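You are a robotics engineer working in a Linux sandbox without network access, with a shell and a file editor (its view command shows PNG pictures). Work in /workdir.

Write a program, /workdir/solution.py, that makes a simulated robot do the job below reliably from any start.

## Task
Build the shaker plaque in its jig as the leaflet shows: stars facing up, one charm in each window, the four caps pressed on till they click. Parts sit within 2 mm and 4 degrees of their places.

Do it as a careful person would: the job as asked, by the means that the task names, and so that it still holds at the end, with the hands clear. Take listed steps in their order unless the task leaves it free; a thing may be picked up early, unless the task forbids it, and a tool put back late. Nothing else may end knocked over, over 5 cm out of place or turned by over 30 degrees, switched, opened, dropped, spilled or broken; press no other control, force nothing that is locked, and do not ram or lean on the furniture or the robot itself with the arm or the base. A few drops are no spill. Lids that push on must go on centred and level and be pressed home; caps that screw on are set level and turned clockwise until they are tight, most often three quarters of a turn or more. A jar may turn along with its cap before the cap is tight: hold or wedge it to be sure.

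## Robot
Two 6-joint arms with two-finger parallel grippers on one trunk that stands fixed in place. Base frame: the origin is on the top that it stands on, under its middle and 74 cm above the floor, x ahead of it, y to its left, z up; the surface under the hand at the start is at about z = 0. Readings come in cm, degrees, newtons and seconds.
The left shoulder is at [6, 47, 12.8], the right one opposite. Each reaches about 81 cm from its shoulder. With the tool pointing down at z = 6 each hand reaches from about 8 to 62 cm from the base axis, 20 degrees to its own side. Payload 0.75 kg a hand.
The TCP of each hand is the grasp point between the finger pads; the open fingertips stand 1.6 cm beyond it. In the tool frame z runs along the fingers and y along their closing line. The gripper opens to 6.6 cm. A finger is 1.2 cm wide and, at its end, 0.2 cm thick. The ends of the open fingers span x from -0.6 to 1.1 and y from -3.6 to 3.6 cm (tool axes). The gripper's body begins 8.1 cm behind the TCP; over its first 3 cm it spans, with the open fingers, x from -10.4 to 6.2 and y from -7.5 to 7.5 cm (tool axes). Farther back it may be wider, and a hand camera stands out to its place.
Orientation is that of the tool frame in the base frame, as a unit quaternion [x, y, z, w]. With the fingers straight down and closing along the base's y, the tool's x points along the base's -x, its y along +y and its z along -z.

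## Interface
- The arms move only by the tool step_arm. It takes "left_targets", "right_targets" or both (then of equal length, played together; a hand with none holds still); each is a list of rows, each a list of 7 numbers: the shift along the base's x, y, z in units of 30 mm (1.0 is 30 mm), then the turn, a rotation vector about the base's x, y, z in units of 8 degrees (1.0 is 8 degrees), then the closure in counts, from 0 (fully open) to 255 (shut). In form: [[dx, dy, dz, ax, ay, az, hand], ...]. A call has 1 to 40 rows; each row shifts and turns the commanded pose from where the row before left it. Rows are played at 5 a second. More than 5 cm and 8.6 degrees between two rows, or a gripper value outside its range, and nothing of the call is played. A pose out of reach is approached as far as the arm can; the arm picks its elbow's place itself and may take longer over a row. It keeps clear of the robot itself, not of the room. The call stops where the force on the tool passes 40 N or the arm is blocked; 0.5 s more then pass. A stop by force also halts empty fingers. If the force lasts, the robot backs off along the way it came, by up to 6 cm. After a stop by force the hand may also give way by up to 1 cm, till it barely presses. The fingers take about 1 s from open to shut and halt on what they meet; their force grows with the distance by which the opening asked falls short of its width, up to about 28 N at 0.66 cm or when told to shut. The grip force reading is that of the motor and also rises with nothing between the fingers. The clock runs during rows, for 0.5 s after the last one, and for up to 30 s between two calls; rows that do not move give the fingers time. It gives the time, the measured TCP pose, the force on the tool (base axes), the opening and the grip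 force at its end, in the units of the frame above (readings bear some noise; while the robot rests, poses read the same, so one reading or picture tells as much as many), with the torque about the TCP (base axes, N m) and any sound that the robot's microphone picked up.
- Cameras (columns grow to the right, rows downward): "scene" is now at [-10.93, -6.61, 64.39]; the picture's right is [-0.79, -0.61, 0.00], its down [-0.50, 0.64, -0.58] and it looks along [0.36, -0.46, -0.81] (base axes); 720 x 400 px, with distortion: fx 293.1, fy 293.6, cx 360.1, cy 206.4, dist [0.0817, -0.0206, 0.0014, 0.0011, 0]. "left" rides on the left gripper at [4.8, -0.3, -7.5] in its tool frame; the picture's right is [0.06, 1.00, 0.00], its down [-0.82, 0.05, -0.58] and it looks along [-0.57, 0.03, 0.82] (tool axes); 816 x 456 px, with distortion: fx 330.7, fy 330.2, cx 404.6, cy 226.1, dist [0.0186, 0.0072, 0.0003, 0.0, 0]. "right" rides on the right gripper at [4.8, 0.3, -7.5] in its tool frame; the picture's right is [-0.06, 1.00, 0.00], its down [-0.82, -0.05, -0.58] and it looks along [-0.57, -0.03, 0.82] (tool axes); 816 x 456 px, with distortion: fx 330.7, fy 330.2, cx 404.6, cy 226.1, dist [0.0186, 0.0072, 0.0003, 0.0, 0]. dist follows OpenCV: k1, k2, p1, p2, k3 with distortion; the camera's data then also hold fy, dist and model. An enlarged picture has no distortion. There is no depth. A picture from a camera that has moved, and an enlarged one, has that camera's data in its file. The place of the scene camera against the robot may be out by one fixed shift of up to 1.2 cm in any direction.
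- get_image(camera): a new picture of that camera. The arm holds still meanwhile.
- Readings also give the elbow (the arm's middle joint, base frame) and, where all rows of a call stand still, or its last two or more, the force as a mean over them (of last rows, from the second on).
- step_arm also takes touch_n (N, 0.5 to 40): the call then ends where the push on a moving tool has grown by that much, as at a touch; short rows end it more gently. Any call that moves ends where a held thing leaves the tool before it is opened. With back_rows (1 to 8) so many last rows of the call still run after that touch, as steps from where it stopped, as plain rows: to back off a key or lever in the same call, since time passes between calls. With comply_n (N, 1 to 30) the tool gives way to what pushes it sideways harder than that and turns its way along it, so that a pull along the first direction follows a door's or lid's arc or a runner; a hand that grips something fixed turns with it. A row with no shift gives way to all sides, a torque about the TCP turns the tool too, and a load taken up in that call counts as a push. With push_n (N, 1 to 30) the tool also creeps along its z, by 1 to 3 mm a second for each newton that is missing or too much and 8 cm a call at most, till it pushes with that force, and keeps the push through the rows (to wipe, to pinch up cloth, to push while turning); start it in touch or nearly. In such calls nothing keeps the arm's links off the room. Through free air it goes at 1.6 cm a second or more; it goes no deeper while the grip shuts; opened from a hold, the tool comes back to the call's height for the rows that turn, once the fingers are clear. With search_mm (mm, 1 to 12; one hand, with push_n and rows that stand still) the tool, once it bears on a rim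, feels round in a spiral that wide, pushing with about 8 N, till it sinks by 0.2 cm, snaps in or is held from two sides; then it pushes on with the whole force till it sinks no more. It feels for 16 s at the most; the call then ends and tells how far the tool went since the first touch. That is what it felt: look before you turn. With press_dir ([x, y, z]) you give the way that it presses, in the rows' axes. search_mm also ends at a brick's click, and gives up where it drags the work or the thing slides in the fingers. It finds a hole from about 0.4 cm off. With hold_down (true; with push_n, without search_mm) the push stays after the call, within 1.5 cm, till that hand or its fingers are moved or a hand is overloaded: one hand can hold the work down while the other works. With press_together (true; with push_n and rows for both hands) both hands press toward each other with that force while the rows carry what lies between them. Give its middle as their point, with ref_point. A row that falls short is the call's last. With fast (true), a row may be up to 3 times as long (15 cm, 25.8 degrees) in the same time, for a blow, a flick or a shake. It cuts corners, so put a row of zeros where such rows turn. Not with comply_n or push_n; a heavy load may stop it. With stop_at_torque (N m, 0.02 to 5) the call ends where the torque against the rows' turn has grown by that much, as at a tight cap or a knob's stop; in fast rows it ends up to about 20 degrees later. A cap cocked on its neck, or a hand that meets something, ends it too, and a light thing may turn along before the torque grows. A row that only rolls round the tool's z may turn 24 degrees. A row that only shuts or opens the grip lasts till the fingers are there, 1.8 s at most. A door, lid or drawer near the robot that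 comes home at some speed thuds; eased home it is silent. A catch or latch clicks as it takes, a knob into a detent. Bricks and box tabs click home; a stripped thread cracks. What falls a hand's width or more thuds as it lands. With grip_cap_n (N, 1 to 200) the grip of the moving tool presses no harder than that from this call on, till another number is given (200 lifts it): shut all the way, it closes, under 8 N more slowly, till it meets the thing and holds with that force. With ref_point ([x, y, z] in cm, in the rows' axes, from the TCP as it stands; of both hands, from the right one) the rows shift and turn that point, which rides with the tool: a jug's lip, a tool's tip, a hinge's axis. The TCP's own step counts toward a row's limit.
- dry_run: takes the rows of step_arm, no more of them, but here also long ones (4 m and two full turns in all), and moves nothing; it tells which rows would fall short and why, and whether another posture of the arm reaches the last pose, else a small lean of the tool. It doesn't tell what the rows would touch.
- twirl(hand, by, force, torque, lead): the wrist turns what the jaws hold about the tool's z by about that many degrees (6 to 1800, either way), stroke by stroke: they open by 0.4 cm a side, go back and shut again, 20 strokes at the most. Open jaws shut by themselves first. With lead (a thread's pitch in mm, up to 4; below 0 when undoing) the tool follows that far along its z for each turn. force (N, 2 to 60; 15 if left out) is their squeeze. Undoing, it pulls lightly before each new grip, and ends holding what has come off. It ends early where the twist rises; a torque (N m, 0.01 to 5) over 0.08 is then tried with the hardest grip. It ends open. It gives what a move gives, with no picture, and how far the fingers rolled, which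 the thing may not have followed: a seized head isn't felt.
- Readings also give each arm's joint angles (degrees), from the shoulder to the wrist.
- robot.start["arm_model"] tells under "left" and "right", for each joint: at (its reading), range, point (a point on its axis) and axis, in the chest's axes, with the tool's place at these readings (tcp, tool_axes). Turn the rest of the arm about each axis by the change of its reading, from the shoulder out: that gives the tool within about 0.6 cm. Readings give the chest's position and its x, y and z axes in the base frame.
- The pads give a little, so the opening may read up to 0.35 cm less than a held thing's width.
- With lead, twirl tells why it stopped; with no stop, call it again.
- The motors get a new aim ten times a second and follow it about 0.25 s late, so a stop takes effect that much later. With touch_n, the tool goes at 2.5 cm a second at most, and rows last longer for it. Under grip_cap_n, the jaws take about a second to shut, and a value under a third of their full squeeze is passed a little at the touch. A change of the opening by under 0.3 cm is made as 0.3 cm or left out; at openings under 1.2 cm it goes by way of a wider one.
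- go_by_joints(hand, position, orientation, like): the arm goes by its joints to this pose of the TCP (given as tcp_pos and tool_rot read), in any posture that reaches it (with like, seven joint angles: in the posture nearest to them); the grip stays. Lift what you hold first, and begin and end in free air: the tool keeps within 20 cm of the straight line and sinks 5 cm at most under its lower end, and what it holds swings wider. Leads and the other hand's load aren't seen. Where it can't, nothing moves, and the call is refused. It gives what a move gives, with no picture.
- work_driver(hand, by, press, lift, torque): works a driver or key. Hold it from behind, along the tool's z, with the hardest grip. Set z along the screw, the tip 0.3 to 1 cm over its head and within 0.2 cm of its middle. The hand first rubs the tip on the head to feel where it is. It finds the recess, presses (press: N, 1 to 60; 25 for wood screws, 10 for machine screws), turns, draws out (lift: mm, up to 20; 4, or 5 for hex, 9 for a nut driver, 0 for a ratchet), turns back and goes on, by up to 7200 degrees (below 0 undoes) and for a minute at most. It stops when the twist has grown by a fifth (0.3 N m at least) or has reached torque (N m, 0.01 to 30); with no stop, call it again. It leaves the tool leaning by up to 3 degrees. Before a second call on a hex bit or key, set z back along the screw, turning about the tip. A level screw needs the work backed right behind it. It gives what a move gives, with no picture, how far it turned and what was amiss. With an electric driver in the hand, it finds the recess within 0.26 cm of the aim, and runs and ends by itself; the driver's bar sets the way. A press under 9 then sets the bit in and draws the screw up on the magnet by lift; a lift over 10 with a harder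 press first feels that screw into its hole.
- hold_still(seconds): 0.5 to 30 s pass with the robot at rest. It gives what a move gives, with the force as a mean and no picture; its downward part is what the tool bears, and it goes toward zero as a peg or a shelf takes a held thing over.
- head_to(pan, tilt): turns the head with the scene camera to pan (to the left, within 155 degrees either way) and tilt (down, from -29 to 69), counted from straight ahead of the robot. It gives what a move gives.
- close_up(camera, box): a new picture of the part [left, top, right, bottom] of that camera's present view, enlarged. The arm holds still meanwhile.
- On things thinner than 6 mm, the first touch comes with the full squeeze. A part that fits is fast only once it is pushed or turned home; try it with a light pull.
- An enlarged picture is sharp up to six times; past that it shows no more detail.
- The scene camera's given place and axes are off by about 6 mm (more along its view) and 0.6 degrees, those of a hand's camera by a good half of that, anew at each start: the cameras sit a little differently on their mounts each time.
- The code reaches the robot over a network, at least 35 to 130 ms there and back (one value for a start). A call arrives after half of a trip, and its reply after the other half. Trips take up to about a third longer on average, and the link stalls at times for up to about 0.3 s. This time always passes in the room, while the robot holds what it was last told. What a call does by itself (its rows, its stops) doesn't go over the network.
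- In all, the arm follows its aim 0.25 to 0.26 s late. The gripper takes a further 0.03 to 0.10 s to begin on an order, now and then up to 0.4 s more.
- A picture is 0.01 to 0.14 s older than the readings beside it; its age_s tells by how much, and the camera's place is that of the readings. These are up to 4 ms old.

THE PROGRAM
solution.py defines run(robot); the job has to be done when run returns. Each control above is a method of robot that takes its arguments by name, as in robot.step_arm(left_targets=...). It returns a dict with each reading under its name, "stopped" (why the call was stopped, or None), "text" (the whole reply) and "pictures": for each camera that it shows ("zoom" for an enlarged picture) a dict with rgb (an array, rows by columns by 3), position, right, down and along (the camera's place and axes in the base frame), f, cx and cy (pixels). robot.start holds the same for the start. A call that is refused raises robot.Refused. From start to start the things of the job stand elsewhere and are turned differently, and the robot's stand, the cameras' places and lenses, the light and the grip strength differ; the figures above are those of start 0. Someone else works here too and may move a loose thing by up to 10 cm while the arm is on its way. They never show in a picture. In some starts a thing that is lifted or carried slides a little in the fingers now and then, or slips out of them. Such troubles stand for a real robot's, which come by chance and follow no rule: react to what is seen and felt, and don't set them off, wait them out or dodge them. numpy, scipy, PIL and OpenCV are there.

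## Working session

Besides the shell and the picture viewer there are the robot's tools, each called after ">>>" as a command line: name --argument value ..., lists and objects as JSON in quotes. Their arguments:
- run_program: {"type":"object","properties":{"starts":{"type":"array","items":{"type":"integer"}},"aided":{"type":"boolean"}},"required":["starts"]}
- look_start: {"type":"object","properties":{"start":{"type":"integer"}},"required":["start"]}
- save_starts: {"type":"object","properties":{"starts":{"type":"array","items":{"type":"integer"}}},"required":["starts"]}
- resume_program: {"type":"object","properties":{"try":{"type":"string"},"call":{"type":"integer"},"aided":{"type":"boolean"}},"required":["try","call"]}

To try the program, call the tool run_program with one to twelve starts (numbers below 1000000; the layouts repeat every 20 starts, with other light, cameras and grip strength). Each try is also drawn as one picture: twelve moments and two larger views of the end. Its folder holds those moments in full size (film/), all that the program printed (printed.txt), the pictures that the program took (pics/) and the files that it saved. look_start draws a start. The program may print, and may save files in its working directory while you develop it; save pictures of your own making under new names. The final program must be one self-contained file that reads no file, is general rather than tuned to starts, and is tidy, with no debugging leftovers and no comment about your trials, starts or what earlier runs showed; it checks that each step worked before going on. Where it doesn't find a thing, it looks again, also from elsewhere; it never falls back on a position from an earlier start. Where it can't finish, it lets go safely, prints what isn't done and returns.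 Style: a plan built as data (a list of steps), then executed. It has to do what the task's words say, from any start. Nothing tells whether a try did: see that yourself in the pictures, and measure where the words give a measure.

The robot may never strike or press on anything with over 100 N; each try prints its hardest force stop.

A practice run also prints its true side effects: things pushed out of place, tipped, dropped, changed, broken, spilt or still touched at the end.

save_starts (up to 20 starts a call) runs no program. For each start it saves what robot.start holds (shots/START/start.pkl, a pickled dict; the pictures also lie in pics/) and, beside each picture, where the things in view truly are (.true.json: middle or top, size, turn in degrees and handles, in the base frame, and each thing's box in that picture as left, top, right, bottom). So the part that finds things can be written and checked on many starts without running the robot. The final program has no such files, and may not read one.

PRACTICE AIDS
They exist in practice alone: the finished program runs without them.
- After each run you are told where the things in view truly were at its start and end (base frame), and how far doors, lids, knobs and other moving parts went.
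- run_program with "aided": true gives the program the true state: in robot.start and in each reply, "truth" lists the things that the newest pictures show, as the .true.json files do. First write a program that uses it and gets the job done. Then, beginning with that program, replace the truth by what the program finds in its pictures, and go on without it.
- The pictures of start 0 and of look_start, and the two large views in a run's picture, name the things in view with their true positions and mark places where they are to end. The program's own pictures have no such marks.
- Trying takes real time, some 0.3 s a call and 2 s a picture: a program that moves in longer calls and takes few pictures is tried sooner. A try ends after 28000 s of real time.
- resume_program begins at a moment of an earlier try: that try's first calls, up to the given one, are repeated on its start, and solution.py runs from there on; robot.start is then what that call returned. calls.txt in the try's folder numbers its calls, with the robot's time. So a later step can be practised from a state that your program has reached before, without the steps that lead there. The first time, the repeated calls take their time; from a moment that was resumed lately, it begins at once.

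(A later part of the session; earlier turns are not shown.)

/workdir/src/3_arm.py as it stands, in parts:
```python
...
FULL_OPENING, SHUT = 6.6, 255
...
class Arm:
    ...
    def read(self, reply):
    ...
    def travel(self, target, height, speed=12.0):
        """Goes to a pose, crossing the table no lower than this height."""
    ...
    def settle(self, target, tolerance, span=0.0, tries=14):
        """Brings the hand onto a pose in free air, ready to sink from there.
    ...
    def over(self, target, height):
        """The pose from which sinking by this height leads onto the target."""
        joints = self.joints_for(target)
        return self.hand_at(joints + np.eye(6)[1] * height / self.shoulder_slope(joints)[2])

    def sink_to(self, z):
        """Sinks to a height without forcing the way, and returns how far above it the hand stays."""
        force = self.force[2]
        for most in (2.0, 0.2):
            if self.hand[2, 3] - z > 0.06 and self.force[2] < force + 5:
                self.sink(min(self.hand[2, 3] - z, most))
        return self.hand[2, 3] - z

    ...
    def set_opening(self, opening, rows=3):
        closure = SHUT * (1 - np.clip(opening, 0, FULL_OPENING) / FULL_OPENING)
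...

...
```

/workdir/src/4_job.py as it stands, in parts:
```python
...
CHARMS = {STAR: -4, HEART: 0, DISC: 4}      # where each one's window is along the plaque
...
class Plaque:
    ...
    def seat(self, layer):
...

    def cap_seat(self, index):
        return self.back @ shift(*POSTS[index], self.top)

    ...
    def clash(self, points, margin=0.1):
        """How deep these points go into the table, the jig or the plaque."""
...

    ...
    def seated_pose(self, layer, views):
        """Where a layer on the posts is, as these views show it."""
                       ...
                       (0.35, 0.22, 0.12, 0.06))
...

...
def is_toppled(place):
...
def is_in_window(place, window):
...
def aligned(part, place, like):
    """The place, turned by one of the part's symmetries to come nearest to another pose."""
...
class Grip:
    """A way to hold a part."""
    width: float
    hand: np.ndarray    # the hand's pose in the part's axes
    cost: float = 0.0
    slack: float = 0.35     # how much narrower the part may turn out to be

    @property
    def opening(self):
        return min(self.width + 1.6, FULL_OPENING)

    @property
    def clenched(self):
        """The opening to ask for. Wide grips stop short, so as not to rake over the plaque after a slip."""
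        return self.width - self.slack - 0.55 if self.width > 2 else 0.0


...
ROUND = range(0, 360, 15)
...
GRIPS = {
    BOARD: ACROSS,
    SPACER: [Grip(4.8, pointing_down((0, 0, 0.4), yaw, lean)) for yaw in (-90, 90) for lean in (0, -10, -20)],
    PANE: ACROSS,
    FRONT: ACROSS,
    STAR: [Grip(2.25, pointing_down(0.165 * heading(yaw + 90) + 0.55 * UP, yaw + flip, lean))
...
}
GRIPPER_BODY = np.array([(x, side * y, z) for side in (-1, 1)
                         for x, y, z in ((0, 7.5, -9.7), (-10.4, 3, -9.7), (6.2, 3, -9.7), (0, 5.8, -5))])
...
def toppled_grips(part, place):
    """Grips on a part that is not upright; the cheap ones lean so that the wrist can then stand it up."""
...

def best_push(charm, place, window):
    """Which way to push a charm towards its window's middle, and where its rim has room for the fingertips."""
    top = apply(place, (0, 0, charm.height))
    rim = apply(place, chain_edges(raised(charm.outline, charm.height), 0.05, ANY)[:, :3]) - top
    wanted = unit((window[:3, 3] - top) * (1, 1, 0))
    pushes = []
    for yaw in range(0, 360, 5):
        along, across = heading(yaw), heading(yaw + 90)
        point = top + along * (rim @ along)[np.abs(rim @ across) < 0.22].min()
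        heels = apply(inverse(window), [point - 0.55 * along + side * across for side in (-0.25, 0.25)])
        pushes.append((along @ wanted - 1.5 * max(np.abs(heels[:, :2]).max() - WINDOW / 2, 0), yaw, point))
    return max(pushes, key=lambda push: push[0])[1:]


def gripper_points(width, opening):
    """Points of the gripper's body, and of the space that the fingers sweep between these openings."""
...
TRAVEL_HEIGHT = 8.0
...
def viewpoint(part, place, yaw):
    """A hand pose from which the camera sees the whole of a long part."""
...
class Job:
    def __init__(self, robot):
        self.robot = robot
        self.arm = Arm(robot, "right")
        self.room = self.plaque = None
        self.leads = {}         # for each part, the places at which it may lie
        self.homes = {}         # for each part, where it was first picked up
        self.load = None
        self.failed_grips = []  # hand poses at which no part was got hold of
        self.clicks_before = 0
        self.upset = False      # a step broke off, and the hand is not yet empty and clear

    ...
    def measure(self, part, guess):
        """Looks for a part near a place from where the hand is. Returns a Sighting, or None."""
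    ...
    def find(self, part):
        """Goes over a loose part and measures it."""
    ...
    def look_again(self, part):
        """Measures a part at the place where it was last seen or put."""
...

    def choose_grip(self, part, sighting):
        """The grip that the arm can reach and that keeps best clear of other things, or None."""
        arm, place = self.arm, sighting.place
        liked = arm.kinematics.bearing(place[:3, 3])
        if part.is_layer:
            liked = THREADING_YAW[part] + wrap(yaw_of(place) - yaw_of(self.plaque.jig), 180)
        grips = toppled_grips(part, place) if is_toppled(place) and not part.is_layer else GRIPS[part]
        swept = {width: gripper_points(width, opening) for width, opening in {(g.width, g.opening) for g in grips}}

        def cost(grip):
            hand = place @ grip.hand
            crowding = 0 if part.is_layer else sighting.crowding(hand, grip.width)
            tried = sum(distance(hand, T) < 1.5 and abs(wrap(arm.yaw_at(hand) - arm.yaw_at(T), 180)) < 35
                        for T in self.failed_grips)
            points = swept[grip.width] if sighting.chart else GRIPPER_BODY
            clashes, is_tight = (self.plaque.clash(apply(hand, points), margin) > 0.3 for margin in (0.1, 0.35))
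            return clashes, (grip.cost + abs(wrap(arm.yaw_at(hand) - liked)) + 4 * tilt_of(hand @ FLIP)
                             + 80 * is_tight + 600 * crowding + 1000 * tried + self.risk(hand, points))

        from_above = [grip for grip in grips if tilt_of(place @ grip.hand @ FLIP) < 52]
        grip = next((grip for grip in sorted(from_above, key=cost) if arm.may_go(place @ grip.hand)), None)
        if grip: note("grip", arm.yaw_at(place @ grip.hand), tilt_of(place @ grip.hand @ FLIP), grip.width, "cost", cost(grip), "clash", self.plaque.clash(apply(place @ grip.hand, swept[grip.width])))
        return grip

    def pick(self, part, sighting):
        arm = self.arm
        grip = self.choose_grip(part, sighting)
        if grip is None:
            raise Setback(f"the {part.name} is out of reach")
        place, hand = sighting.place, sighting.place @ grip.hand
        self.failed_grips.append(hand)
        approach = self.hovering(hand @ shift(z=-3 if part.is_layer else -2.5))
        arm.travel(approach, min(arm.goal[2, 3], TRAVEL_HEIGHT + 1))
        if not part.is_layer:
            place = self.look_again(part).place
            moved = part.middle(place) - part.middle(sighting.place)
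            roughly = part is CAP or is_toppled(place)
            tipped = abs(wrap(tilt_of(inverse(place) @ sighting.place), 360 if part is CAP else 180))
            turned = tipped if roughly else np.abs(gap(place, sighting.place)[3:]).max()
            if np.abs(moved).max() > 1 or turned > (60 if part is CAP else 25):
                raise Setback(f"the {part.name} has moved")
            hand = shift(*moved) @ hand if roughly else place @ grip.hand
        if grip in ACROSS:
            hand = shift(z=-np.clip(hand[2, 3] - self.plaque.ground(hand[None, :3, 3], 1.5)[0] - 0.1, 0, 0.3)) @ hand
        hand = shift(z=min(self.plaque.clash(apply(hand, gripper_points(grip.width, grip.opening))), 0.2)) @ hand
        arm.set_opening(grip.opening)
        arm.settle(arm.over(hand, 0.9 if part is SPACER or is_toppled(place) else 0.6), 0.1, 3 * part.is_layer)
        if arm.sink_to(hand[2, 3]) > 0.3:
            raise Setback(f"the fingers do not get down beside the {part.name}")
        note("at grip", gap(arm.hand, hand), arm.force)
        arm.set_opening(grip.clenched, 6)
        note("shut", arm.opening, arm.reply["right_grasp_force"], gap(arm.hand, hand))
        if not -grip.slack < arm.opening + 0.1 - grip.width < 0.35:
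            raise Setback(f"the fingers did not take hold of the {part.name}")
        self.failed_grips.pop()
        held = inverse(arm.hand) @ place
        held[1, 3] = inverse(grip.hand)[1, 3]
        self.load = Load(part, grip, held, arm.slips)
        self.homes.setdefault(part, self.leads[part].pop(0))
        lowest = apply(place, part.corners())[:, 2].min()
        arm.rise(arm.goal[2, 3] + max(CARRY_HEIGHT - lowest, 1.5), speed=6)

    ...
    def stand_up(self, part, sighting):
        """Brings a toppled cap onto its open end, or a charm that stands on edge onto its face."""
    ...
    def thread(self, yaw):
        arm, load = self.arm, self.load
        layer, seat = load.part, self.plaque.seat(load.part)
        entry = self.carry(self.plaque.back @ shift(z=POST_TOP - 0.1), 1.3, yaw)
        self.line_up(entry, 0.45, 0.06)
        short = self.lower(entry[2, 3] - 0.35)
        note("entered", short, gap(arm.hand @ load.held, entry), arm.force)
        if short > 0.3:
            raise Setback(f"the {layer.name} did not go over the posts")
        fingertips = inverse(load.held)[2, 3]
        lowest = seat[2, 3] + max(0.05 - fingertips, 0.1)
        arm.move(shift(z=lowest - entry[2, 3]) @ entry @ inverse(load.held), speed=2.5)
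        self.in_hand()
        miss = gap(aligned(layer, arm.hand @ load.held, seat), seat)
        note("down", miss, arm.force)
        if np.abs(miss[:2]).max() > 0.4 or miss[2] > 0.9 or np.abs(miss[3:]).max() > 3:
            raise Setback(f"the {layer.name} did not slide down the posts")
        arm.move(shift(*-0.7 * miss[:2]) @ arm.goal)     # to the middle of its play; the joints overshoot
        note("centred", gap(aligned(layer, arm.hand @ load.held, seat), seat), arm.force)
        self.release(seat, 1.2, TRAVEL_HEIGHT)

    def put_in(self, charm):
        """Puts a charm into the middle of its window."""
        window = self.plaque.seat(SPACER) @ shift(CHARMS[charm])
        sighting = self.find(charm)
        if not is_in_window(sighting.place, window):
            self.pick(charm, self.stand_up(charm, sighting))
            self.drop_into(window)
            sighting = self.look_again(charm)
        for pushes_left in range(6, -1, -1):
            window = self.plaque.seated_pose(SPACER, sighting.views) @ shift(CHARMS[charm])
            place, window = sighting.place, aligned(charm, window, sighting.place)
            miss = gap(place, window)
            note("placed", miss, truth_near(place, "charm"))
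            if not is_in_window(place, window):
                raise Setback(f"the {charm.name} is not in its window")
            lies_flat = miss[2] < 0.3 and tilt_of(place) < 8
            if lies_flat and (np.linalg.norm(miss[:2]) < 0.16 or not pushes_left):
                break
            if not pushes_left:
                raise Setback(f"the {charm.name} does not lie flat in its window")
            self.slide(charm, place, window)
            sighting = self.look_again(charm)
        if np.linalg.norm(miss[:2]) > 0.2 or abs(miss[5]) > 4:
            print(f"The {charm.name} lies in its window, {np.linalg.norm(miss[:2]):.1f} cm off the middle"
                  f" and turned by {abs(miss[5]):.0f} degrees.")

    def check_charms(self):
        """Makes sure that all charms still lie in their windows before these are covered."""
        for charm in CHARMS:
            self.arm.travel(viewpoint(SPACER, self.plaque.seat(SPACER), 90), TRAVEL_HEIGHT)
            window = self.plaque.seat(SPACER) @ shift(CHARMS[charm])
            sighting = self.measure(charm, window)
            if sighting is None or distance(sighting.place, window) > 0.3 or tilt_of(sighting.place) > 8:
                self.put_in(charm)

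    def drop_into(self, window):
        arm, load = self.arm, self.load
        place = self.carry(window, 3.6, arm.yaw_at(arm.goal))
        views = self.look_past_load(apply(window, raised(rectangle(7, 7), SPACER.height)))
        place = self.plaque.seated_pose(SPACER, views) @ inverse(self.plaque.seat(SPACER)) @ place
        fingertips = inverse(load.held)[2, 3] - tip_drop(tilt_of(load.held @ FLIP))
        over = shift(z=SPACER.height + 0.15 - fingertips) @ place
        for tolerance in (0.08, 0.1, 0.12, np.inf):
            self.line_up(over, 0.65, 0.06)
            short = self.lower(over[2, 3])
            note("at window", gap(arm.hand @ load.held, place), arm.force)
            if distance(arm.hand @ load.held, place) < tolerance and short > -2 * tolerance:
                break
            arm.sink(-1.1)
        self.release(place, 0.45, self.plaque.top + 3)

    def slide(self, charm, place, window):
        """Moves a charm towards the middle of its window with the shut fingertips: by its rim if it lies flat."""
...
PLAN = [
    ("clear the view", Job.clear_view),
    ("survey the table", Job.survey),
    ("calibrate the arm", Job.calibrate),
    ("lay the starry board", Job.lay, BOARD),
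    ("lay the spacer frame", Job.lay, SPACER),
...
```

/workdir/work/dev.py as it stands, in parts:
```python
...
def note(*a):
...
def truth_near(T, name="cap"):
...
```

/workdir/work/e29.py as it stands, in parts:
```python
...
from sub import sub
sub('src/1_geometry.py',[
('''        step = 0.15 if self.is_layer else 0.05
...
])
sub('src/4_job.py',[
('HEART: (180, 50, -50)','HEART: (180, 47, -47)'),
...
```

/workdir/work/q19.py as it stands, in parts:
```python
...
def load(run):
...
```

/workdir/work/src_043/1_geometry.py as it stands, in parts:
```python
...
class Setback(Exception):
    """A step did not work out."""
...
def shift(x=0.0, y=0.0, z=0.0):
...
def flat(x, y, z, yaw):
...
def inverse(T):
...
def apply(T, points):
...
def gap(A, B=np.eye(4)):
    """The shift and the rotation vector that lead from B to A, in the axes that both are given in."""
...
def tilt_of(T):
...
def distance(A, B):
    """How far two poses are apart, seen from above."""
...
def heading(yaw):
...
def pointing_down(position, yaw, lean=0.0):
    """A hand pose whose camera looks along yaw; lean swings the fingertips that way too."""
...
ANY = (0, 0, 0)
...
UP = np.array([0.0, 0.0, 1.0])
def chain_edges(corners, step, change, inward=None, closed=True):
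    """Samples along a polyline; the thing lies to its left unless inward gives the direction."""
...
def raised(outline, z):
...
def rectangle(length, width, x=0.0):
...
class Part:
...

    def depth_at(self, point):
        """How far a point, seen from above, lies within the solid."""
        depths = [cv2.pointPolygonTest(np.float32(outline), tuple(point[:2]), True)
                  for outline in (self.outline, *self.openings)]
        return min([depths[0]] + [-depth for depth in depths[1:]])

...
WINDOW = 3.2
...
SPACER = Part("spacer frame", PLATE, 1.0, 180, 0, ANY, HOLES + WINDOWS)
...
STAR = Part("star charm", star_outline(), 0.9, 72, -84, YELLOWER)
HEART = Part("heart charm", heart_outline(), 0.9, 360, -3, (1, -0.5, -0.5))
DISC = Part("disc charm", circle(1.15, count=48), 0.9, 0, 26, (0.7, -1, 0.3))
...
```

```bash
cd /workdir && python - <<'E'
import glob,re,numpy as np,collections
d=collections.defaultdict(list)
for f in glob.glob('/workdir/runs/04*/notes.txt'):
    step=None; first=False
    for l in open(f):
        m=re.search(r'===== \d+ (.*) t ',l)
        if m: step=m.group(1)
        m=re.search(r' shut ([\d.]+) ',l)
        if m: d[step if 'cap' not in step else 'cap'].append(float(m.group(1))); first=True
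for k,v in d.items(): print(k,len(v),np.percentile(v,[10,50,90]))
E
grep -h "in hand star" runs/044*/notes.txt | head -8
```

```text
calibrate 48 [1.33  1.34  2.163]
lay starry board 22 [4.881 4.9   4.9  ]
lay spacer frame 25 [4.68 4.69 4.7 ]
put_in star charm 19 [2.17 2.2  2.22]
put_in heart charm 19 [1.928 1.95  1.96 ]
put_in disc charm 17 [2.16 2.17 2.18]
lay clear pane 21 [4.88 4.9  4.9 ]
lay teal front frame 21 [4.88 4.9  4.9 ]
cap 86 [1.33 1.34 1.36]
41 68s in hand starry board [0.94] [-0.    0.    0.04  0.14  0.18  0.18] 4.90
45 75s in hand starry board [0.94] [ 0.01  0.    0.04 -0.35  0.07  0.1 ] 4.90
50 82s in hand starry board [0.87] [-0.02  0.   -0.02  0.14 -0.08 -0.11] 4.90
126 191s in hand star charm [0.96] [ 0.05 -0.03 -0.05  0.21  0.05  0.16] 2.20
134 205s in hand star charm [0.94] [-0.    0.01  0.02  0.18 -0.    0.01] 2.20
141 221s in hand star charm [0.93] [-0.   -0.    0.01  0.19  0.06 -0.02] 2.20
41 67s in hand starry board [0.96] [-0.    0.03 -0.01  0.52 -0.08  0.19] 4.90
51 94s in hand starry board [0.96] [ 0.    0.    0.01 -0.   -0.04  0.01] 4.90
```

```bash
cd /workdir && cp -r src work/src_045 && python - <<'E'
p='src/4_job.py'; s=open(p).read()
def rep(a,b):
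    global s
    assert s.count(a)==1,(s.count(a),a)
    s=s.replace(a,b)
rep('''    def cap_seat(self, index):
''','''    def window(self, charm, views=None):
        """The place for a charm: by the posts, or by the spacer frame where these views show it."""
        return (self.seated_pose(SPACER, views) if views else self.seat(SPACER)) @ shift(CHARMS[charm])

    def cap_seat(self, index):
''')
rep('''    slack: float = 0.35     # how much narrower the part may turn out to be

    @property
    def opening(self):
        return min(self.width + 1.6, FULL_OPENING)
''','''    slack: float = 0.35     # how much narrower the part may turn out to be
    play: float = 1.6       # how much wider than the part the fingers open
    leeway: float = 0.1     # how far the hand may be off

    @property
    def opening(self):
        return min(self.width + self.play, FULL_OPENING)
''')
rep('''GRIPPER_BODY = np''','''RIM_GRIPS = {   # width, and where from the charm's middle; the star is taken by two neighbouring points
    STAR: [(1.47, -0.75 * heading(yaw), yaw + flip) for yaw in range(90, 450, 72) for flip in (0, 180)],
    HEART: [(2.08, x * heading(0), yaw) for x in (-0.15, 0, 0.15) for yaw in (0, 180)],
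    DISC: [(2.3, x * heading(yaw), yaw) for x in (-0.2, 0, 0.2) for yaw in ROUND],
}
GRIPPER_BODY = np''')
rep('''def best_push(''','''def window_grips(charm, place, window):
    """Shallow grips with which the fingertips fit between a flat charm and its window; roomy ones are cheap."""
    grips = []
    for width, position, yaw in RIM_GRIPS[charm]:
        hand = pointing_down(position + (charm.height - 0.28) * UP, yaw)
        heels = raised(rectangle(1.2, width + 0.7), 0)
        room = WINDOW / 2 - np.abs(apply(inverse(window) @ place @ hand, heels)[:, :2]).max()
        if room > 0.04:
            grips.append(Grip(width, hand, -1000 * room, play=0.3, leeway=0.04))
    return grips


def best_push(''')
rep('''        self.clicks_before = 0
        self.upset''','''        self.regrips_left = dict.fromkeys(CHARMS, 3)
        self.clicks_before = 0
        self.upset''')
rep('''    def choose_grip(self, part, sighting):
        """The grip that the arm can reach and that keeps best clear of other things, or None."""''','''    def choose_grip(self, part, sighting, grips=None):
        """The grip that the arm can reach and that keeps best clear of other things, or None."""''')
rep('''        grips = toppled_grips(part, place) if is_toppled(place) and not part.is_layer else GRIPS[part]
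''','''        if grips is None:
            grips = toppled_grips(part, place) if is_toppled(place) and not part.is_layer else GRIPS[part]
''')
rep('''    def pick(self, part, sighting):
        arm = self.arm
        grip = self.choose_grip(part, sighting)
''','''    def pick(self, part, sighting, grip=None):
        arm = self.arm
        grip = grip or self.choose_grip(part, sighting)
''')
rep('''        hand = shift(z=min(self.plaque.clash(apply(hand, gripper_points(grip.width, grip.opening))), 0.2)) @ hand
        arm.set_opening(grip.opening)
        arm.settle(arm.over(hand, 0.9 if part is SPACER or is_toppled(place) else 0.6), 0.1, 3 * part.is_layer)
        if arm.sink_to(hand[2, 3]) > 0.3:
''','''        clash = self.plaque.clash(apply(hand, gripper_points(grip.width, grip.opening)))
        hand = shift(z=min(clash, 2 * grip.leeway)) @ hand
        arm.set_opening(grip.opening)
        arm.settle(arm.over(hand, 0.9 if part is SPACER or is_toppled(place) else 0.6), grip.leeway, 3 * part.is_layer)
        if arm.sink_to(hand[2, 3]) > 3 * grip.leeway:
''')
rep('''        if not -grip.slack < arm.opening + 0.1 - grip.width < 0.35:
''','''        if not -grip.slack < arm.opening + 0.1 - grip.width < 0.35:
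            arm.set_opening(grip.opening)
''')
a=s.index('    def put_in('); b=s.index('    def drop_into(')
s=s[:a]+'''    def put_in(self, charm):
        """Puts a charm into the middle of its window, the right way round."""
        plaque = self.plaque
        sighting = self.find(charm)
        if not is_in_window(sighting.place, plaque.window(charm)):
            self.pick(charm, self.stand_up(charm, sighting))
            self.drop_into(plaque.window(charm))
            sighting = self.look_again(charm)
        for tries_left in range(7, -1, -1):
            place = sighting.place
            window = aligned(charm, plaque.window(charm, sighting.views), place)
            miss = gap(place, window)
            note("placed", miss, truth_near(place, "charm"))
            if not is_in_window(place, window):
                raise Setback(f"the {charm.name} is not in its window")
            lies_flat = miss[2] < 0.3 and tilt_of(place) < 8
            is_centred = lies_flat and np.linalg.norm(miss[:2]) < 0.15
            if not tries_left or (is_centred and abs(miss[5]) < 3):
                break
            if not (lies_flat and self.regrip(charm, sighting, window)):
                if is_centred:
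                    break
                self.slide(charm, place, window)
            sighting = self.look_again(charm)
        if not lies_flat:
            raise Setback(f"the {charm.name} does not lie flat in its window")
        if np.linalg.norm(miss[:2]) > 0.2 or abs(miss[5]) > 4:
            print(f"The {charm.name} lies in its window, {np.linalg.norm(miss[:2]):.1f} cm off the middle"
                  f" and turned by {abs(miss[5]):.0f} degrees.")

    def check_charms(self):
        """Makes sure that all charms still lie in their windows before these are covered."""
        plaque = self.plaque
        for charm in CHARMS:
            self.arm.travel(viewpoint(SPACER, plaque.seat(SPACER), 90), TRAVEL_HEIGHT)
            seen = self.measure(charm, plaque.window(charm))
            if seen: note("check", gap(seen.place, plaque.window(charm, seen.views)), gap(seen.place, plaque.window(charm))[:2])
            if seen is None or distance(seen.place, plaque.window(charm, seen.views)) > 0.2 or tilt_of(seen.place) > 8:
                self.put_in(charm)

    def regrip(self, charm, sighting, window):
        """Takes a charm out of its window and puts it in anew. Returns whether the fingers have room for that."""
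        grips = window_grips(charm, sighting.place, window) if self.regrips_left[charm] else []
        grip = self.choose_grip(charm, sighting, grips)
        if grip:
            self.regrips_left[charm] -= 1
            self.pick(charm, sighting, grip)
            self.drop_into(self.plaque.window(charm))
        return grip is not None

'''+s[b:]
open(p,'w').write(s)
E
cat > work/askew.py <<'E'

# puts the charms in askew on purpose, to practise the corrections
_m = re.search(r"start(\d+)", _os.getcwd())
_RNG2 = np.random.default_rng(int(_m.group(1)) if _m else 0)
_drop0, _DONE = Job.drop_into, set()
def _drop(self, window):
    if self.load.part not in _DONE:
        _DONE.add(self.load.part)
        off = flat(*_RNG2.uniform(-0.22, 0.22, 2), 0, _RNG2.uniform(5, 30) * _RNG2.choice((-1, 1)))
        note("ASKEW", self.load.part.name, gap(window @ off, window)); window = window @ off
    return _drop0(self, window)
Job.drop_into = _drop
PLAN[:] = PLAN[:9]
E
./build.sh dev askew
```

```text
2034 lines
```

>>> run_program --starts '[1101,1102,1103]' --aided true

```text
start 1101: the program ran to its end; ended at 761 s after 432 calls; force stops 0; side effects: none; picture: runs/046_start1101/film.png
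truly, at the start (base frame, cm): starry backing board middle [38.0, -23.6, 1.6], turned -89.0 degrees; thick spacer frame middle [20.9, -43.8, 1.9], turned -90.0 degrees; clear pane middle [29.5, -43.6, 1.6], turned -97.0 degrees; teal front frame middle [38.2, -43.3, 1.6], turned -88.0 degrees; yellow star charm middle [45.4, -2.7, 0.5], turned 159.0 degrees; red heart charm middle [18.8, -3.2, 0.5], turned -54.0 degrees; pink disc charm middle [43.7, -8.6, 0.5], turned -138.0 degrees; brass press cap middle [35.6, -7.2, 0.7], turned -50.0 degrees; brass press cap middle [30.7, -2.9, 0.7], turned -56.0 degrees; brass press cap middle [39.5, -13.2, 0.7], turned 105.0 degrees; brass press cap middle [4.2, -19.8, 0.7], turned 99.0 degrees; keeper bar middle [38.9, 49.7, 0.5], turned -90.0 degrees; orange dotty washi roll middle [29.9, 44.3, 0.8], turned 127.0 degrees; shaker plaque leaflet middle [58.3, -33.6, 13.3], turned -89.0 degrees; teal dotty washi roll middle [29.9, 52.2, 0.8], turned -122.0 degrees; washi stand leaflet middle [58.3, 29.8, 13.3], turned -90.0 degrees
truly, at the end (base frame, cm): starry backing board middle [27.9, -23.4, 2.2], turned -90.0 degrees; thick spacer frame middle [27.8, -23.4, 2.8], turned -90.0 degrees; clear pane middle [29.5, -43.6, 1.6], turned -97.0 degrees; teal front frame middle [38.2, -43.3, 1.6], turned -88.0 degrees; yellow star charm middle [27.8, -19.6, 2.8], turned 143.0 degrees; red heart charm middle [27.8, -23.4, 2.8], turned -90.0 degrees; pink disc charm middle [27.7, -27.4, 2.8], turned -139.0 degrees; brass press cap middle [35.6, -7.2, 0.7], turned -50.0 degrees; brass press cap middle [30.7, -2.9, 0.7], turned -56.0 degrees; brass press cap middle [39.5, -13.2, 0.7], turned 105.0 degrees; brass press cap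 middle [4.2, -19.8, 0.7], turned 99.0 degrees; keeper bar middle [38.9, 49.7, 0.5], turned -90.0 degrees; orange dotty washi roll middle [29.9, 44.3, 0.8], turned 127.0 degrees; teal dotty washi roll middle [29.9, 52.2, 0.8], turned -122.0 degrees; washi stand leaflet middle [58.3, 29.8, 13.3], turned -90.0 degrees; green dotty washi roll middle [21.9, 44.3, 0.8], turned -159.0 degrees
Setback: the fingers do not get down beside the star charm
Setback: the fingers do not get down beside the star charm
Setback: the fingers do not get down beside the star charm
The star charm lies in its window, 0.1 cm off the middle and turned by 17 degrees.
The plaque is built.

start 1102: the program ran to its end; ended at 752 s after 420 calls; force stops 0; side effects: none; picture: runs/046_start1102/film.png
truly, at the start (base frame, cm): starry backing board middle [38.9, -23.2, 1.6], turned -90.0 degrees; thick spacer frame middle [20.9, -43.8, 1.9], turned -90.0 degrees; clear pane middle [29.9, -43.7, 1.6], turned -90.0 degrees; teal front frame middle [38.9, -43.8, 1.6], turned -90.0 degrees; yellow star charm middle [10.7, -24.3, 0.5], turned 39.0 degrees; red heart charm middle [10.6, -7.3, 0.5], turned -80.0 degrees; pink disc charm middle [3.1, -17.3, 0.5], turned -138.0 degrees; brass press cap middle [11.8, -18.6, 0.7], turned 8.0 degrees; brass press cap middle [41.0, -0.4, 0.7], turned -76.0 degrees; brass press cap middle [35.1, -9.9, 0.7], turned -35.0 degrees; brass press cap middle [20.6, -22.0, 0.7], turned -6.0 degrees; keeper bar middle [38.9, 49.7, 0.5], turned -90.0 degrees; orange dotty washi roll middle [29.9, 44.3, 0.8], turned 127.0 degrees; shaker plaque leaflet middle [54.9, -39.4, 13.3], turned -85.0 degrees; teal dotty washi roll middle [29.9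, 52.2, 0.8], turned -122.0 degrees; washi stand leaflet middle [58.3, 29.8, 13.3], turned -90.0 degrees
truly, at the end (base frame, cm): starry backing board middle [27.9, -23.3, 2.2], turned -90.0 degrees; thick spacer frame middle [27.8, -23.4, 2.8], turned -90.0 degrees; clear pane middle [29.9, -43.7, 1.6], turned -90.0 degrees; teal front frame middle [38.9, -43.8, 1.6], turned -90.0 degrees; yellow star charm middle [27.8, -19.3, 2.8], turned 7.0 degrees; red heart charm middle [27.7, -23.4, 2.8], turned -90.0 degrees; pink disc charm middle [27.7, -27.4, 2.8], turned -139.0 degrees; brass press cap middle [11.8, -18.6, 0.7], turned 8.0 degrees; brass press cap middle [41.0, -0.4, 0.7], turned -76.0 degrees; brass press cap middle [35.1, -9.9, 0.7], turned -35.0 degrees; brass press cap middle [20.6, -22.0, 0.7], turned -6.0 degrees; keeper bar middle [38.9, 49.7, 0.5], turned -90.0 degrees; orange dotty washi roll middle [29.9, 44.3, 0.8], turned 127.0 degrees; teal dotty washi roll middle [29.9, 52.2, 0.8], turned -122.0 degrees; washi stand leaflet middle [58.3, 29.8, 13.3], turned -90.0 degrees; green dotty washi roll middle [21.9, 44.3, 0.8], turned -159.0 degrees
Setback: the fingers do not get down beside the star charm
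Setback: the fingers do not get down beside the star charm
Setback: the fingers do not get down beside the star charm
The star charm lies in its window, 0.1 cm off the middle and turned by 25 degrees.
The plaque is built.

start 1103: the program ran to its end; ended at 524 s after 329 calls; force stops 0; side effects: none; picture: runs/046_start1103/film.png
truly, at the start (base frame, cm): starry backing board middle [38.5, -23.7, 1.6], turned -90.0 degrees; thick spacer frame middle [20.9, -43.8, 1.9], turned -90.0 degrees; clear pane middle [29.9, -43.5, 1.6], turned -91.0 degrees; teal front frame middle [38.1, -43.8, 1.6], turned -92.0 degrees; yellow star charm middle [29.6, 1.3, 0.5], turned 115.0 degrees; red heart charm middle [24.1, 1.8, 0.5], turned -116.0 degrees; pink disc charm middle [12.3, -20.9, 0.5], turned -107.0 degrees; brass press cap middle [19.3, -31.2, 0.7], turned -27.0 degrees; brass press cap middle [29.0, -7.9, 0.7], turned -161.0 degrees; brass press cap middle [34.1, -8.4, 0.7], turned 138.0 degrees; brass press cap middle [20.4, -20.0, 0.7], turned 81.0 degrees; keeper bar middle [38.9, 49.7, 0.5], turned -90.0 degrees; orange dotty washi roll middle [29.9, 44.3, 0.8], turned 127.0 degrees; teal dotty washi roll middle [29.9, 52.2, 0.8], turned -122.0 degrees; shaker plaque leaflet middle [53.6, -39.4, 13.3], turned -89.0 degrees; washi stand leaflet middle [58.3, 29.8, 13.3], turned -90.0 degrees
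truly, at the end (base frame, cm): starry backing board middle [27.8, -23.3, 2.2], turned -90.0 degrees; thick spacer frame middle [27.8, -23.4, 2.8], turned -90.0 degrees; clear pane middle [29.9, -43.5, 1.6], turned -91.0 degrees; teal front frame middle [38.1, -43.8, 1.6], turned -92.0 degrees; yellow star charm middle [27.8, -19.3, 2.8], turned 104.0 degrees; red heart charm middle [27.8, -23.3, 2.8], turned -90.0 degrees; pink disc charm middle [27.8, -27.5, 2.8], turned -110.0 degrees; brass press cap middle [19.3, -31.2, 0.7], turned -27.0 degrees; brass press cap middle [29.0, -7.9, 0.7], turned -161.0 degrees; brass press cap middle [34.1, -8.4, 0.7], turned 138.0 degrees; brass press cap middle [20.4, -20.0, 0.7], turned 81.0 degrees; keeper bar middle [38.9, 49.7, 0.5], turned -90.0 degrees; orange dotty washi roll middle [29.9, 44.3, 0.8], turned 127.0 degrees; teal dotty washi roll middle [29.9, 52.2, 0.8], turned -122.0 degrees; washi stand leaflet middle [58.3, 29.8, 13.3], turned -90.0 degrees; green dotty washi roll middle [21.9, 44.3, 0.8], turned -159.0 degrees
Setback: the fingers did not take hold of the star charm
Setback: the fingers do not get down beside the star charm
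Setback: the fingers do not get down beside the star charm
The star charm lies in its window, 0.1 cm off the middle and turned by 21 degrees.
The plaque is built.
```

```bash
cd /workdir && for r in runs/046_*; do echo $r; grep -h "centred\|laid\|ASKEW\|placed\|hook\|at grip\|shut\|SETBACK\|check\| grip " $r/notes.txt | sed 's/(array//; s/, {.tilt.: 0})//' | cut -c1-110 | awk '/ASKEW/{f=1} f||/centred|laid/'; done
```

```text
runs/046_start1101
49 81s centred [-0.03 -0.04  0.48 -0.41  0.34 -0.04] [1.9 0.8 0.1]
54 90s laid [-0.   -0.06 -0.03 -0.02  0.02 -0.31]
86 137s centred [-0.01  0.07  0.12  0.11 -0.38  0.23] [1.  0.1 0.8]
91 145s laid [-0.02  0.07 -0.05 -0.01  0.04  0.29]
106 169s ASKEW star charm [-0.19 -0.17 -0.   -0.02 -0.   25.37]
124 197s placed [-0.19 -0.28  0.01  0.02  0.   24.62] ([ 27.6, -19.5,   2.8])
125 197s grip 60.73 0.00 1.47 cost (False, np.float64(-272.4317511569541)) clash 0
139 236s SETBACK the fingers do not get down beside the star charm
143 241s grip 6.92 0.00 2.25 cost (False, np.float64(43.506268240236466)) clash 0.39
146 245s placed [-0.37 -0.47  0.14  0.    0.01 24.54] ([ 27.5, -19.7,   2.8])
147 245s grip 60.65 0.00 1.47 cost (False, np.float64(647.5910642438923)) clash 0
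159 276s SETBACK the fingers do not get down beside the star charm
163 282s grip 6.79 0.00 2.25 cost (False, np.float64(43.60682002360491)) clash 0.38
166 285s placed [-0.37 -0.48  0.14  0.    0.01 24.61] ([ 27.4, -19.8,   2.8])
167 285s grip 60.73 0.00 1.47 cost (False, np.float64(1652.3717226539402)) clash 0
177 309s SETBACK the fingers do not get down beside the star charm
181 315s grip 6.74 0.00 2.25 cost (False, np.float64(43.66060748157827)) clash 0.37
184 318s placed [-0.38 -0.49  0.15 -0.02  0.   24.5 ] ([ 27.4, -19.9,   2.8])
184 318s hook 15 [-0.88 -0.24  0.75] [0.47 0.13 0.  ] [ 27.4  -20.02   3.06  28.27 -19.78   3.48]
200 347s placed [ 0.13 -0.25 -0.01 -0.05  0.02 25.12] ([ 27.9, -19.6,   2.8])
200 347s hook 115 [ 0.44 -0.95  0.91] [-0.12  0.25  0.  ] [ 29.65 -20.71   3.04  29.27 -19.89   3.46]
220 388s placed [-0.09  0.2   0.    0.03  0.03 24.54] ([ 27.7, -19.2,   2.8])
220 388s hook 295 [-0.44  0.95  0.9 ] [ 0.09 -0.2   0.  ] [ 28.66 -18.66   3.46  28.28 -17.84   3.04]
242 424s placed [ 0.03 -0.19  0.15  0.01  0.05 23.91] ([ 27.9, -19.7,   2.8])
242 424s hook 100 [ 0.15 -0.84  0.75] [-0.03  0.19  0.  ] [ 29.22 -20.68   3.06  29.07 -19.79   3.48]
257 456s placed [ 0.26  0.08  0.03  0.03  0.04 16.96] ([ 28.1, -19.4,   2.8])
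257 456s hook 210 [0.98 0.57 0.87] [-0.23 -0.13  0.  ] [ 29.68 -19.01   3.45  30.47 -18.55   3.03]
275 493s placed [ 0.01 -0.13  0.17 -0.03  0.03 16.82] ([ 27.8, -19.6,   2.8])
276 493s grip 132.00 0.00 2.08 cost (False, np.float64(59.841496132911004)) clash 0
280 499s grip 126.35 0.00 2.08 cost (False, np.float64(53.9980388342055)) clash 0
288 515s at grip [-0.08 -0.02  0.05  0.28 -0.18 -0.01] [0.5 0.4 1.5]
289 517s shut 1.95 27.60 [-0.05 -0.03 -0.02  0.03 -0.18 -0.01]
290 520s ASKEW heart charm [ 0.02  0.01  0.   -0.02 -0.   22.55]
306 540s placed [-0.   -0.05  0.04  0.06  0.07 22.15] ([ 27.9, -23.4,   2.8])
307 540s grip 111.96 0.00 2.08 cost (np.True_, np.float64(435.1153521408951)) clash 0.37
316 559s at grip [ 0.03 -0.03 -0.05  0.06 -0.16 -0.06] [-0.5 -0.2  1.3]
317 561s shut 1.95 23.60 [ 0.01 -0.07 -0.12 -0.04 -0.09  0.19]
348 613s placed [-0.07 -0.04  0.04  0.1   0.04  0.39] ([ 27.8, -23.4,   2.8])
349 613s grip 45.00 0.00 2.30 cost (False, np.float64(0.6404184959347958)) clash 0
353 618s grip 45.00 0.00 2.30 cost (False, np.float64(0.28619886654581705)) clash 0
363 640s at grip [-0.05 -0.03 -0.25 -0.27  0.03  0.23] [-1.8 -2.1  0.6]
364 642s shut 2.18 27.20 [-0.09 -0.14 -0.45 -0.49  0.55  0.23]
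365 645s ASKEW disc charm [  0.17  -0.16   0.     0.01   0.   -17.58]
385 677s placed [ 0.19 -0.03 -0.31  0.09  0.01 -0.  ] ([ 27.9, -27.5,   2.8])
386 677s grip -2.64 0.00 2.30 cost (np.True_, np.float64(738.091849619901)) clash 0.69
399 713s at grip [ 0.05  0.03  0.05  0.25 -0.17 -0.03] [0.3 0.9 5.6]
400 715s shut 2.18 30.40 [ 0.05  0.03 -0.06  0.14  0.06 -0.03]
418 737s placed [-0.14  0.   -0.01  0.04  0.07 -0.  ] ([ 27.7, -27.4,   2.8])
418 737s ===== 8 check_charms t 736.90
421 745s check [-0.   -0.16  0.02  0.06  0.04 16.69] [-0.11 -0.34]
424 747s check [-0.07 -0.03  0.02  0.1   0.04  0.27] [-0.17 -0.21]
427 749s check [-0.22  0.18  0.16 18.76  4.91 -0.69] [-0.32 -0.  ]
428 749s grip 44.91 0.00 2.30 cost (False, np.float64(4.163499121689057)) clash 0.48
431 754s placed [-0.01  0.13 -0.38  3.83 -4.42  0.16] ([ 27.7, -27.4,   2.8])
runs/046_start1102
56 99s centred [ 0.04 -0.08  0.52  0.03  0.14  0.1 ] [-0.9  0.1 -0.1]
61 107s laid [ 0.04 -0.09 -0.   -0.01 -0.09 -0.1 ]
96 165s centred [-0.03 -0.    0.1  -0.24  0.35 -0.09] [0.2 0.8 0. ]
101 172s laid [-0.05 -0.08 -0.07  0.03  0.05  0.02]
115 194s ASKEW star charm [-0.2  -0.02 -0.   -0.02  0.01 25.49]
131 214s placed [-0.23 -0.06  0.03  0.05  0.03 25.36] ([ 27.6, -19.3,   2.8])
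132 214s grip -10.67 0.00 1.47 cost (False, np.float64(-185.24135599659718)) clash 0
142 240s SETBACK the fingers do not get down beside the star charm
146 245s grip 43.32 0.00 2.25 cost (False, np.float64(6.59702923578476)) clash 0.40
149 248s placed [-0.35 -0.19  0.08  0.06  0.04 25.47] ([ 27.5, -19.4,   2.8])
150 248s grip 61.42 0.00 1.47 cost (False, np.float64(-198.77926831453942)) clash 0
164 284s SETBACK the fingers do not get down beside the star charm
168 289s grip 115.44 0.00 2.25 cost (False, np.float64(65.61554299986041)) clash 0.37
171 292s placed [-0.33 -0.24  0.1   0.03  0.05 24.89] ([ 27.5, -19.5,   2.8])
172 292s grip 60.91 0.00 1.47 cost (False, np.float64(689.038992877237)) clash 0
183 319s SETBACK the fingers do not get down beside the star charm
187 324s grip 114.86 0.00 2.25 cost (False, np.float64(65.00702651005578)) clash 0.39
190 328s placed [-0.34 -0.29  0.09  0.03  0.05 24.09] ([ 27.5, -19.5,   2.8])
190 328s hook 30 [-0.76 -0.44  0.81] [0.38 0.22 0.  ] [ 28.12 -20.25   3.05  28.9  -19.8    3.47]
207 359s placed [ 0.04 -0.08  0.01  0.04  0.05 24.68] ([ 27.9, -19.3,   2.8])
208 359s grip 92.00 0.00 2.08 cost (False, np.float64(10.041592987402538)) clash 0
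212 364s grip 100.52 0.00 2.08 cost (False, np.float64(19.441912207092486)) clash 0
221 382s at grip [ 0.03  0.05  0.05  0.32 -0.03 -0.01] [ 0.4 -0.7  1.1]
222 384s shut 1.94 32.40 [ 0.1   0.03 -0.04  0.22  0.03  0.23]
223 386s ASKEW heart charm [ -0.16   0.03  -0.     0.02  -0.01 -19.52]
246 422s placed [ -0.17   0.13   0.04   0.11   0.02 -19.57] ([ 27.7, -23.2,   2.8])
246 422s hook 325 [-0.74  0.52  0.86] [ 0.17 -0.12  0.  ] [ 28.33 -22.57   3.05  29.07 -23.09   3.47]
271 475s placed [  0.15  -0.07   0.03   0.16  -0.01 -18.29] ([ 28. , -23.4,   2.8])
271 475s hook 160 [ 0.89 -0.32  0.87] [-0.15  0.05  0.  ] [ 29.89 -23.46   3.47  30.74 -23.77   3.05]
294 520s placed [  0.03  -0.08   0.03   0.12   0.03 -18.75] ([ 27.8, -23.4,   2.8])
295 520s grip 71.23 0.00 2.08 cost (np.True_, np.float64(379.9043882753289)) clash 0.35
313 574s at grip [ 0.03  0.04 -0.05  0.14  0.06 -0.1 ] [ 0.6 -0.5  0. ]
314 576s shut 1.96 31.80 [ 0.09 -0.05 -0.08 -0.03  0.09  0.22]
332 600s placed [-0.05 -0.    0.02  0.13  0.05 -0.39] ([ 27.8, -23.4,   2.8])
333 600s grip 90.00 0.00 2.30 cost (False, np.float64(3.6010087809089555)) clash 0
337 605s grip 90.00 0.00 2.30 cost (False, np.float64(2.381574422521197)) clash 0
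344 618s at grip [ 0.01 -0.01  0.01 -0.11  0.01 -0.13] [ 0.1 -1.9  0.2]
345 620s shut 2.16 32.10 [ 0.06  0.02  0.01 -0.11  0.01 -0.04]
346 623s ASKEW disc charm [-0.17  0.17 -0.   -0.02  0.01 18.26]
362 644s placed [-0.22  0.23 -0.05  0.13  0.05 -0.  ] ([ 27.6, -27.2,   2.8])
362 644s hook 320 [-0.88  0.74  0.95] [ 0.24 -0.2   0.  ] [ 28.1  -26.26   3.07  28.79 -26.84   3.49]
378 682s placed [ 0.14 -0.08 -0.05  0.15  0.07 -0.  ] ([ 27.9, -27.4,   2.8])
379 682s grip -41.77 0.00 2.30 cost (np.False_, np.float64(147.69004756371925)) clash 0.05
389 704s at grip [-0.03 -0.09 -0.01 -0.12  0.25 -0.09] [-1.2  0.3  0.9]
390 706s shut 2.18 31.00 [-0.06 -0.06 -0.02 -0.11  0.25 -0.09]
410 736s placed [-0.07  0.02 -0.03  0.12  0.05 -0.  ] ([ 27.7, -27.4,   2.8])
410 736s ===== 8 check_charms t 736.30
413 743s check [ 0.05 -0.08  0.01  0.06  0.05 24.53] [-0.07 -0.19]
416 745s check [-0.05 -0.    0.02  0.11  0.05 -0.47] [-0.17 -0.12]
419 747s check [-0.09  0.05 -0.05  0.18  0.05  0.09] [-0.21 -0.06]
runs/046_start1103
50 79s centred [-0.04  0.08  0.43  0.19  0.23  0.18] [0.1 0.3 3.7]
55 87s laid [-0.02  0.01  0.03 -0.2   0.22 -0.06]
87 134s centred [ 0.    0.01  0.23  0.06  0.16 -0.03] [0.6 1.1 1.2]
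92 141s laid [-0.05 -0.1  -0.05  0.08  0.1   0.01]
106 163s ASKEW star charm [  0.11   0.12   0.     0.03  -0.03 -19.55]
122 184s placed [  0.08   0.1    0.09   0.08   0.09 -19.98] ([ 27.8, -19.2,   2.8])
123 184s grip 52.14 0.00 1.47 cost (np.True_, np.float64(45.81245295794082)) clash 0.30
133 206s at grip [-0.02  0.04  0.09  0.11 -0.12 -0.16] [-0.3  0.   6.3]
134 209s shut 0.00 16.60 [ 0.05  0.02  0.1   0.06 -0.28 -0.16]
135 211s SETBACK the fingers did not take hold of the star charm
139 216s grip -1.92 0.00 2.25 cost (False, np.float64(49.73921586627867)) clash 0.37
142 219s placed [  0.13   0.09   0.09   0.14   0.05 -21.58] ([ 27.8, -19.3,   2.8])
143 219s grip -21.62 0.00 1.47 cost (False, np.float64(-7.873550191458989)) clash 0
150 234s SETBACK the fingers do not get down beside the star charm
154 239s grip 104.46 0.00 2.25 cost (False, np.float64(56.73127309489058)) clash 0.39
157 245s placed [  0.14   0.06   0.08   0.08   0.09 -21.43] ([ 27.8, -19.3,   2.8])
158 245s grip -21.34 0.00 1.47 cost (False, np.float64(1047.6987668514635)) clash 0
168 273s SETBACK the fingers do not get down beside the star charm
172 278s grip 104.50 0.00 2.25 cost (False, np.float64(56.76671458509537)) clash 0.39
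175 284s placed [  0.13   0.06   0.07   0.07   0.09 -21.4 ] ([ 27.8, -19.3,   2.8])
176 284s grip 68.00 0.00 2.08 cost (False, np.float64(0.6372636841103656)) clash 0
180 288s grip 64.06 0.00 2.08 cost (False, np.float64(3.1623287949957444)) clash 0
189 306s at grip [ 0.1   0.01  0.09  0.36 -0.15  0.14] [ 0.3 -1.6  0.8]
190 308s shut 1.98 18.50 [ 0.06 -0.1  -0.02 -0.02  0.02  0.13]
191 310s ASKEW heart charm [ 0.01 -0.15  0.    0.01 -0.01 -6.69]
211 342s placed [-0.04 -0.1   0.04  0.06  0.11 -7.05] ([ 27.7, -23.5,   2.8])
212 342s grip 82.94 0.00 2.08 cost (np.True_, np.float64(330.10624173870747)) clash 0.34
220 356s at grip [ 0.01 -0.01  0.06 -0.19  0.1   0.32] [-0.5 -0.2  2.1]
221 359s shut 1.98 21.00 [-0.07 -0.04 -0.18 -0.33  0.44  0.33]
240 383s placed [ 0.05  0.04  0.04  0.06  0.12 -0.3 ] ([ 27.8, -23.3,   2.8])
241 383s grip 75.00 0.00 2.30 cost (False, np.float64(2.7163879964802504)) clash 0
245 387s grip 75.00 0.00 2.30 cost (False, np.float64(3.017427941957152)) clash 0
253 401s at grip [ 0.02 -0.09 -0.07 -0.01 -0.04 -0.02] [ 0.2 -1.4  0.4]
254 403s shut 2.20 19.10 [ 0.03 -0.09 -0.07 -0.01 -0.04 -0.02]
255 406s ASKEW disc charm [  0.13  -0.14   0.     0.03  -0.02 -18.33]
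285 455s placed [-0.15 -0.2  -0.02  0.06  0.12 -0.  ] ([ 27.7, -27.6,   2.8])
286 455s grip 41.66 0.00 2.30 cost (np.True_, np.float64(462.0696951584267)) clash 0.43
296 480s at grip [ 0.    0.01  0.01 -0.    0.05 -0.25] [-0.9 -0.2  1.1]
297 482s shut 2.18 21.20 [ 0.01  0.    0.    0.1   0.1  -0.1 ]
319 511s placed [ 0.02 -0.08 -0.06  0.17  0.12 -0.  ] ([ 27.8, -27.5,   2.8])
319 511s ===== 8 check_charms t 511.00
322 515s check [  0.06   0.07   0.01   0.09   0.11 -21.27] [ 0.07 -0.17]
325 516s check [-0.01  0.03  0.04  0.08  0.12 -0.21] [-0.01 -0.21]
328 518s check [-0.   -0.07 -0.06  0.09  0.12  0.29] [-0.02 -0.31]
```

```bash
cd /workdir && cat > work/t2.py <<'E'
import numpy as np
rng=np.random.default_rng(0)
a=np.radians(np.arange(5)*72.); V=1.28*np.c_[np.cos(a),np.sin(a)]
H=np.vstack([np.linspace(V[i],V[(i+1)%5],30) for i in range(5)])
def R(t): t=np.radians(t); return np.array([[np.cos(t),-np.sin(t)],[np.sin(t),np.cos(t)]])
def best(off,ang,yaws,shifts):
    b=-9
    for y in yaws:
        P=H@R(y)
        for s in shifts:
            band=P[np.abs(P[:,1]-s)<0.5,0]; lo,hi=band.min()-0.35,band.max()+0.35
            C=np.array([(x,s+t) for x in (lo,hi) for t in (-0.6,0.6)])@R(y+ang).T+off
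            b=max(b,1.6-np.abs(C).max())
    return b
for name,yaws,shifts in (('axes',np.arange(0,360,72),(0,)),('axes+shift',np.arange(0,360,72),(-.3,-.15,0,.15,.3)),('any',np.arange(0,180,3),(-.3,-.15,0,.15,.3))):
    for r in (0.1,0.2,0.35):
        v=np.array([best(rng.uniform(-r,r,2),rng.uniform(0,72),yaws,shifts) for _ in range(120)])
        print(name,r,np.percentile(v,[10,25,50,75,90]).round(2),(v>0.04).mean().round(2),(v>0).mean().round(2))
E
python work/t2.py; python - <<'E'
# where the star sits across the fingers when held
import sys,glob,re,numpy as np
v=[]
for f in glob.glob('/workdir/runs/04[0-4]*/notes.txt'):
    yaw=None; first=False
    for l in open(f):
        m=re.search(r's grip ([-\d.]+) ([\d.]+) 2.25',l)
        if m: yaw=float(m.group(1))
        if ' shut 2.' in l: first=True
        m=re.search(r'in hand star charm \[.*?\] \[([^\]]*)\]',l)
        if m and first: v.append(np.array(m.group(1).split(),float)); first=False
v=np.array(v); print(len(v), np.hypot(v[:,0],v[:,1]).round(2), v[:,5].round(1))
E
```

```text
axes 0.1 [-0.04 -0.03 -0.01  0.02  0.05] 0.13 0.38
axes 0.2 [-0.04 -0.02 -0.    0.03  0.05] 0.18 0.49
axes 0.35 [-0.12 -0.07 -0.04  0.    0.03] 0.05 0.26
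axes+shift 0.1 [-0.01 -0.    0.01  0.03  0.05] 0.18 0.72
axes+shift 0.2 [-0.01  0.    0.02  0.04  0.06] 0.22 0.77
axes+shift 0.35 [-0.05 -0.02 -0.    0.03  0.05] 0.14 0.45
any 0.1 [0.05 0.05 0.06 0.08 0.08] 1.0 1.0
any 0.2 [0.03 0.04 0.06 0.07 0.08] 0.73 1.0
any 0.35 [-0.    0.02  0.05  0.06  0.08] 0.58 0.87
19 [0.06 0.06 0.06 0.06 0.05 0.12 0.04 0.05 0.04 0.06 0.04 0.06 0.05 0.07
 0.05 0.07 0.06 0.06 0.07] [-0.6  0.2  0.2 -0.1  0.3 -0.7 -0.4 -0.  -0.1 -0.6 -0.  -0.5 -0.5  1.
 -0.6  0.1 -0.2  0.4 -0. ]
```

```bash
cd /workdir && python - <<'E'
p='src/4_job.py'; s=open(p).read()
def rep(a,b):
    global s
    assert s.count(a)==1,(s.count(a),a)
    s=s.replace(a,b)
a=s.index('RIM_GRIPS = {'); b=s.index('GRIPPER_BODY = np'); s=s[:a]+s[b:]
a=s.index('def window_grips('); b=s.index('def best_push(')
s=s[:a]+'''def window_grips(charm, place, window):
    """Shallow grips with which the fingertips fit between a flat charm and its window; roomy ones are cheap."""
    grips, rim = [], charm.rim()
    for yaw, along in product((0, 180) if charm is HEART else range(0, 360, 3), (-0.3, -0.15, 0, 0.15, 0.3)):
        hand = pointing_down(along * heading(yaw) + (charm.height - 0.28) * UP, yaw)
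        x, y, _ = apply(inverse(hand), rim).T
        low, high = y[np.abs(x) < 0.5].min(), y[np.abs(x) < 0.5].max()
        hand = hand @ shift(y=(low + high) / 2)
        fingertips = apply(inverse(window) @ place @ hand, raised(rectangle(1.2, high - low + 0.7), 0))
        room = WINDOW / 2 - np.abs(fingertips[:, :2]).max()
        if room > 0.05:
            grips.append(Grip(high - low, hand, -5000 * room, play=0.3, leeway=0.04))
    return grips


'''+s[b:]
rep('''    rim = apply(place, chain_edges(raised(charm.outline, charm.height), 0.05, ANY)[:, :3]) - top
''','''    rim = apply(place, charm.rim()) - top
''')
rep("shift(*-0.7 * miss[:2])","shift(*-0.4 * miss[:2])")
open(p,'w').write(s)
p='src/1_geometry.py'; s=open(p).read()
rep('''    def depth_at(self, point):
''','''    def rim(self):
        """Points round the top, as the fingers meet it: they bridge the notches."""
        hull = cv2.convexHull(np.float32(self.outline))[:, 0]
        return chain_edges(raised(hull, self.height), 0.05, ANY)[:, :3]

    def depth_at(self, point):
''')
open(p,'w').write(s)
E
cat > work/askew.py <<'E'

# puts the star in askew on purpose, several times, to practise the corrections
_m = re.search(r"start(\d+)", _os.getcwd())
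_RNG2 = np.random.default_rng(int(_m.group(1)) if _m else 0)
_drop0, _LEFT = Job.drop_into, {STAR: 2, HEART: 0, DISC: 0}
def _drop(self, window):
    if _LEFT[self.load.part]:
        _LEFT[self.load.part] -= 1; self.regrips_left[self.load.part] = 3
        off = flat(*_RNG2.uniform(-0.22, 0.22, 2), 0, _RNG2.uniform(5, 30) * _RNG2.choice((-1, 1)))
        note("ASKEW", self.load.part.name, gap(window @ off, window)); window = window @ off
    return _drop0(self, window)
Job.drop_into = _drop
PLAN[:] = PLAN[:6]
E
./build.sh dev askew
```

```text
2037 lines
```

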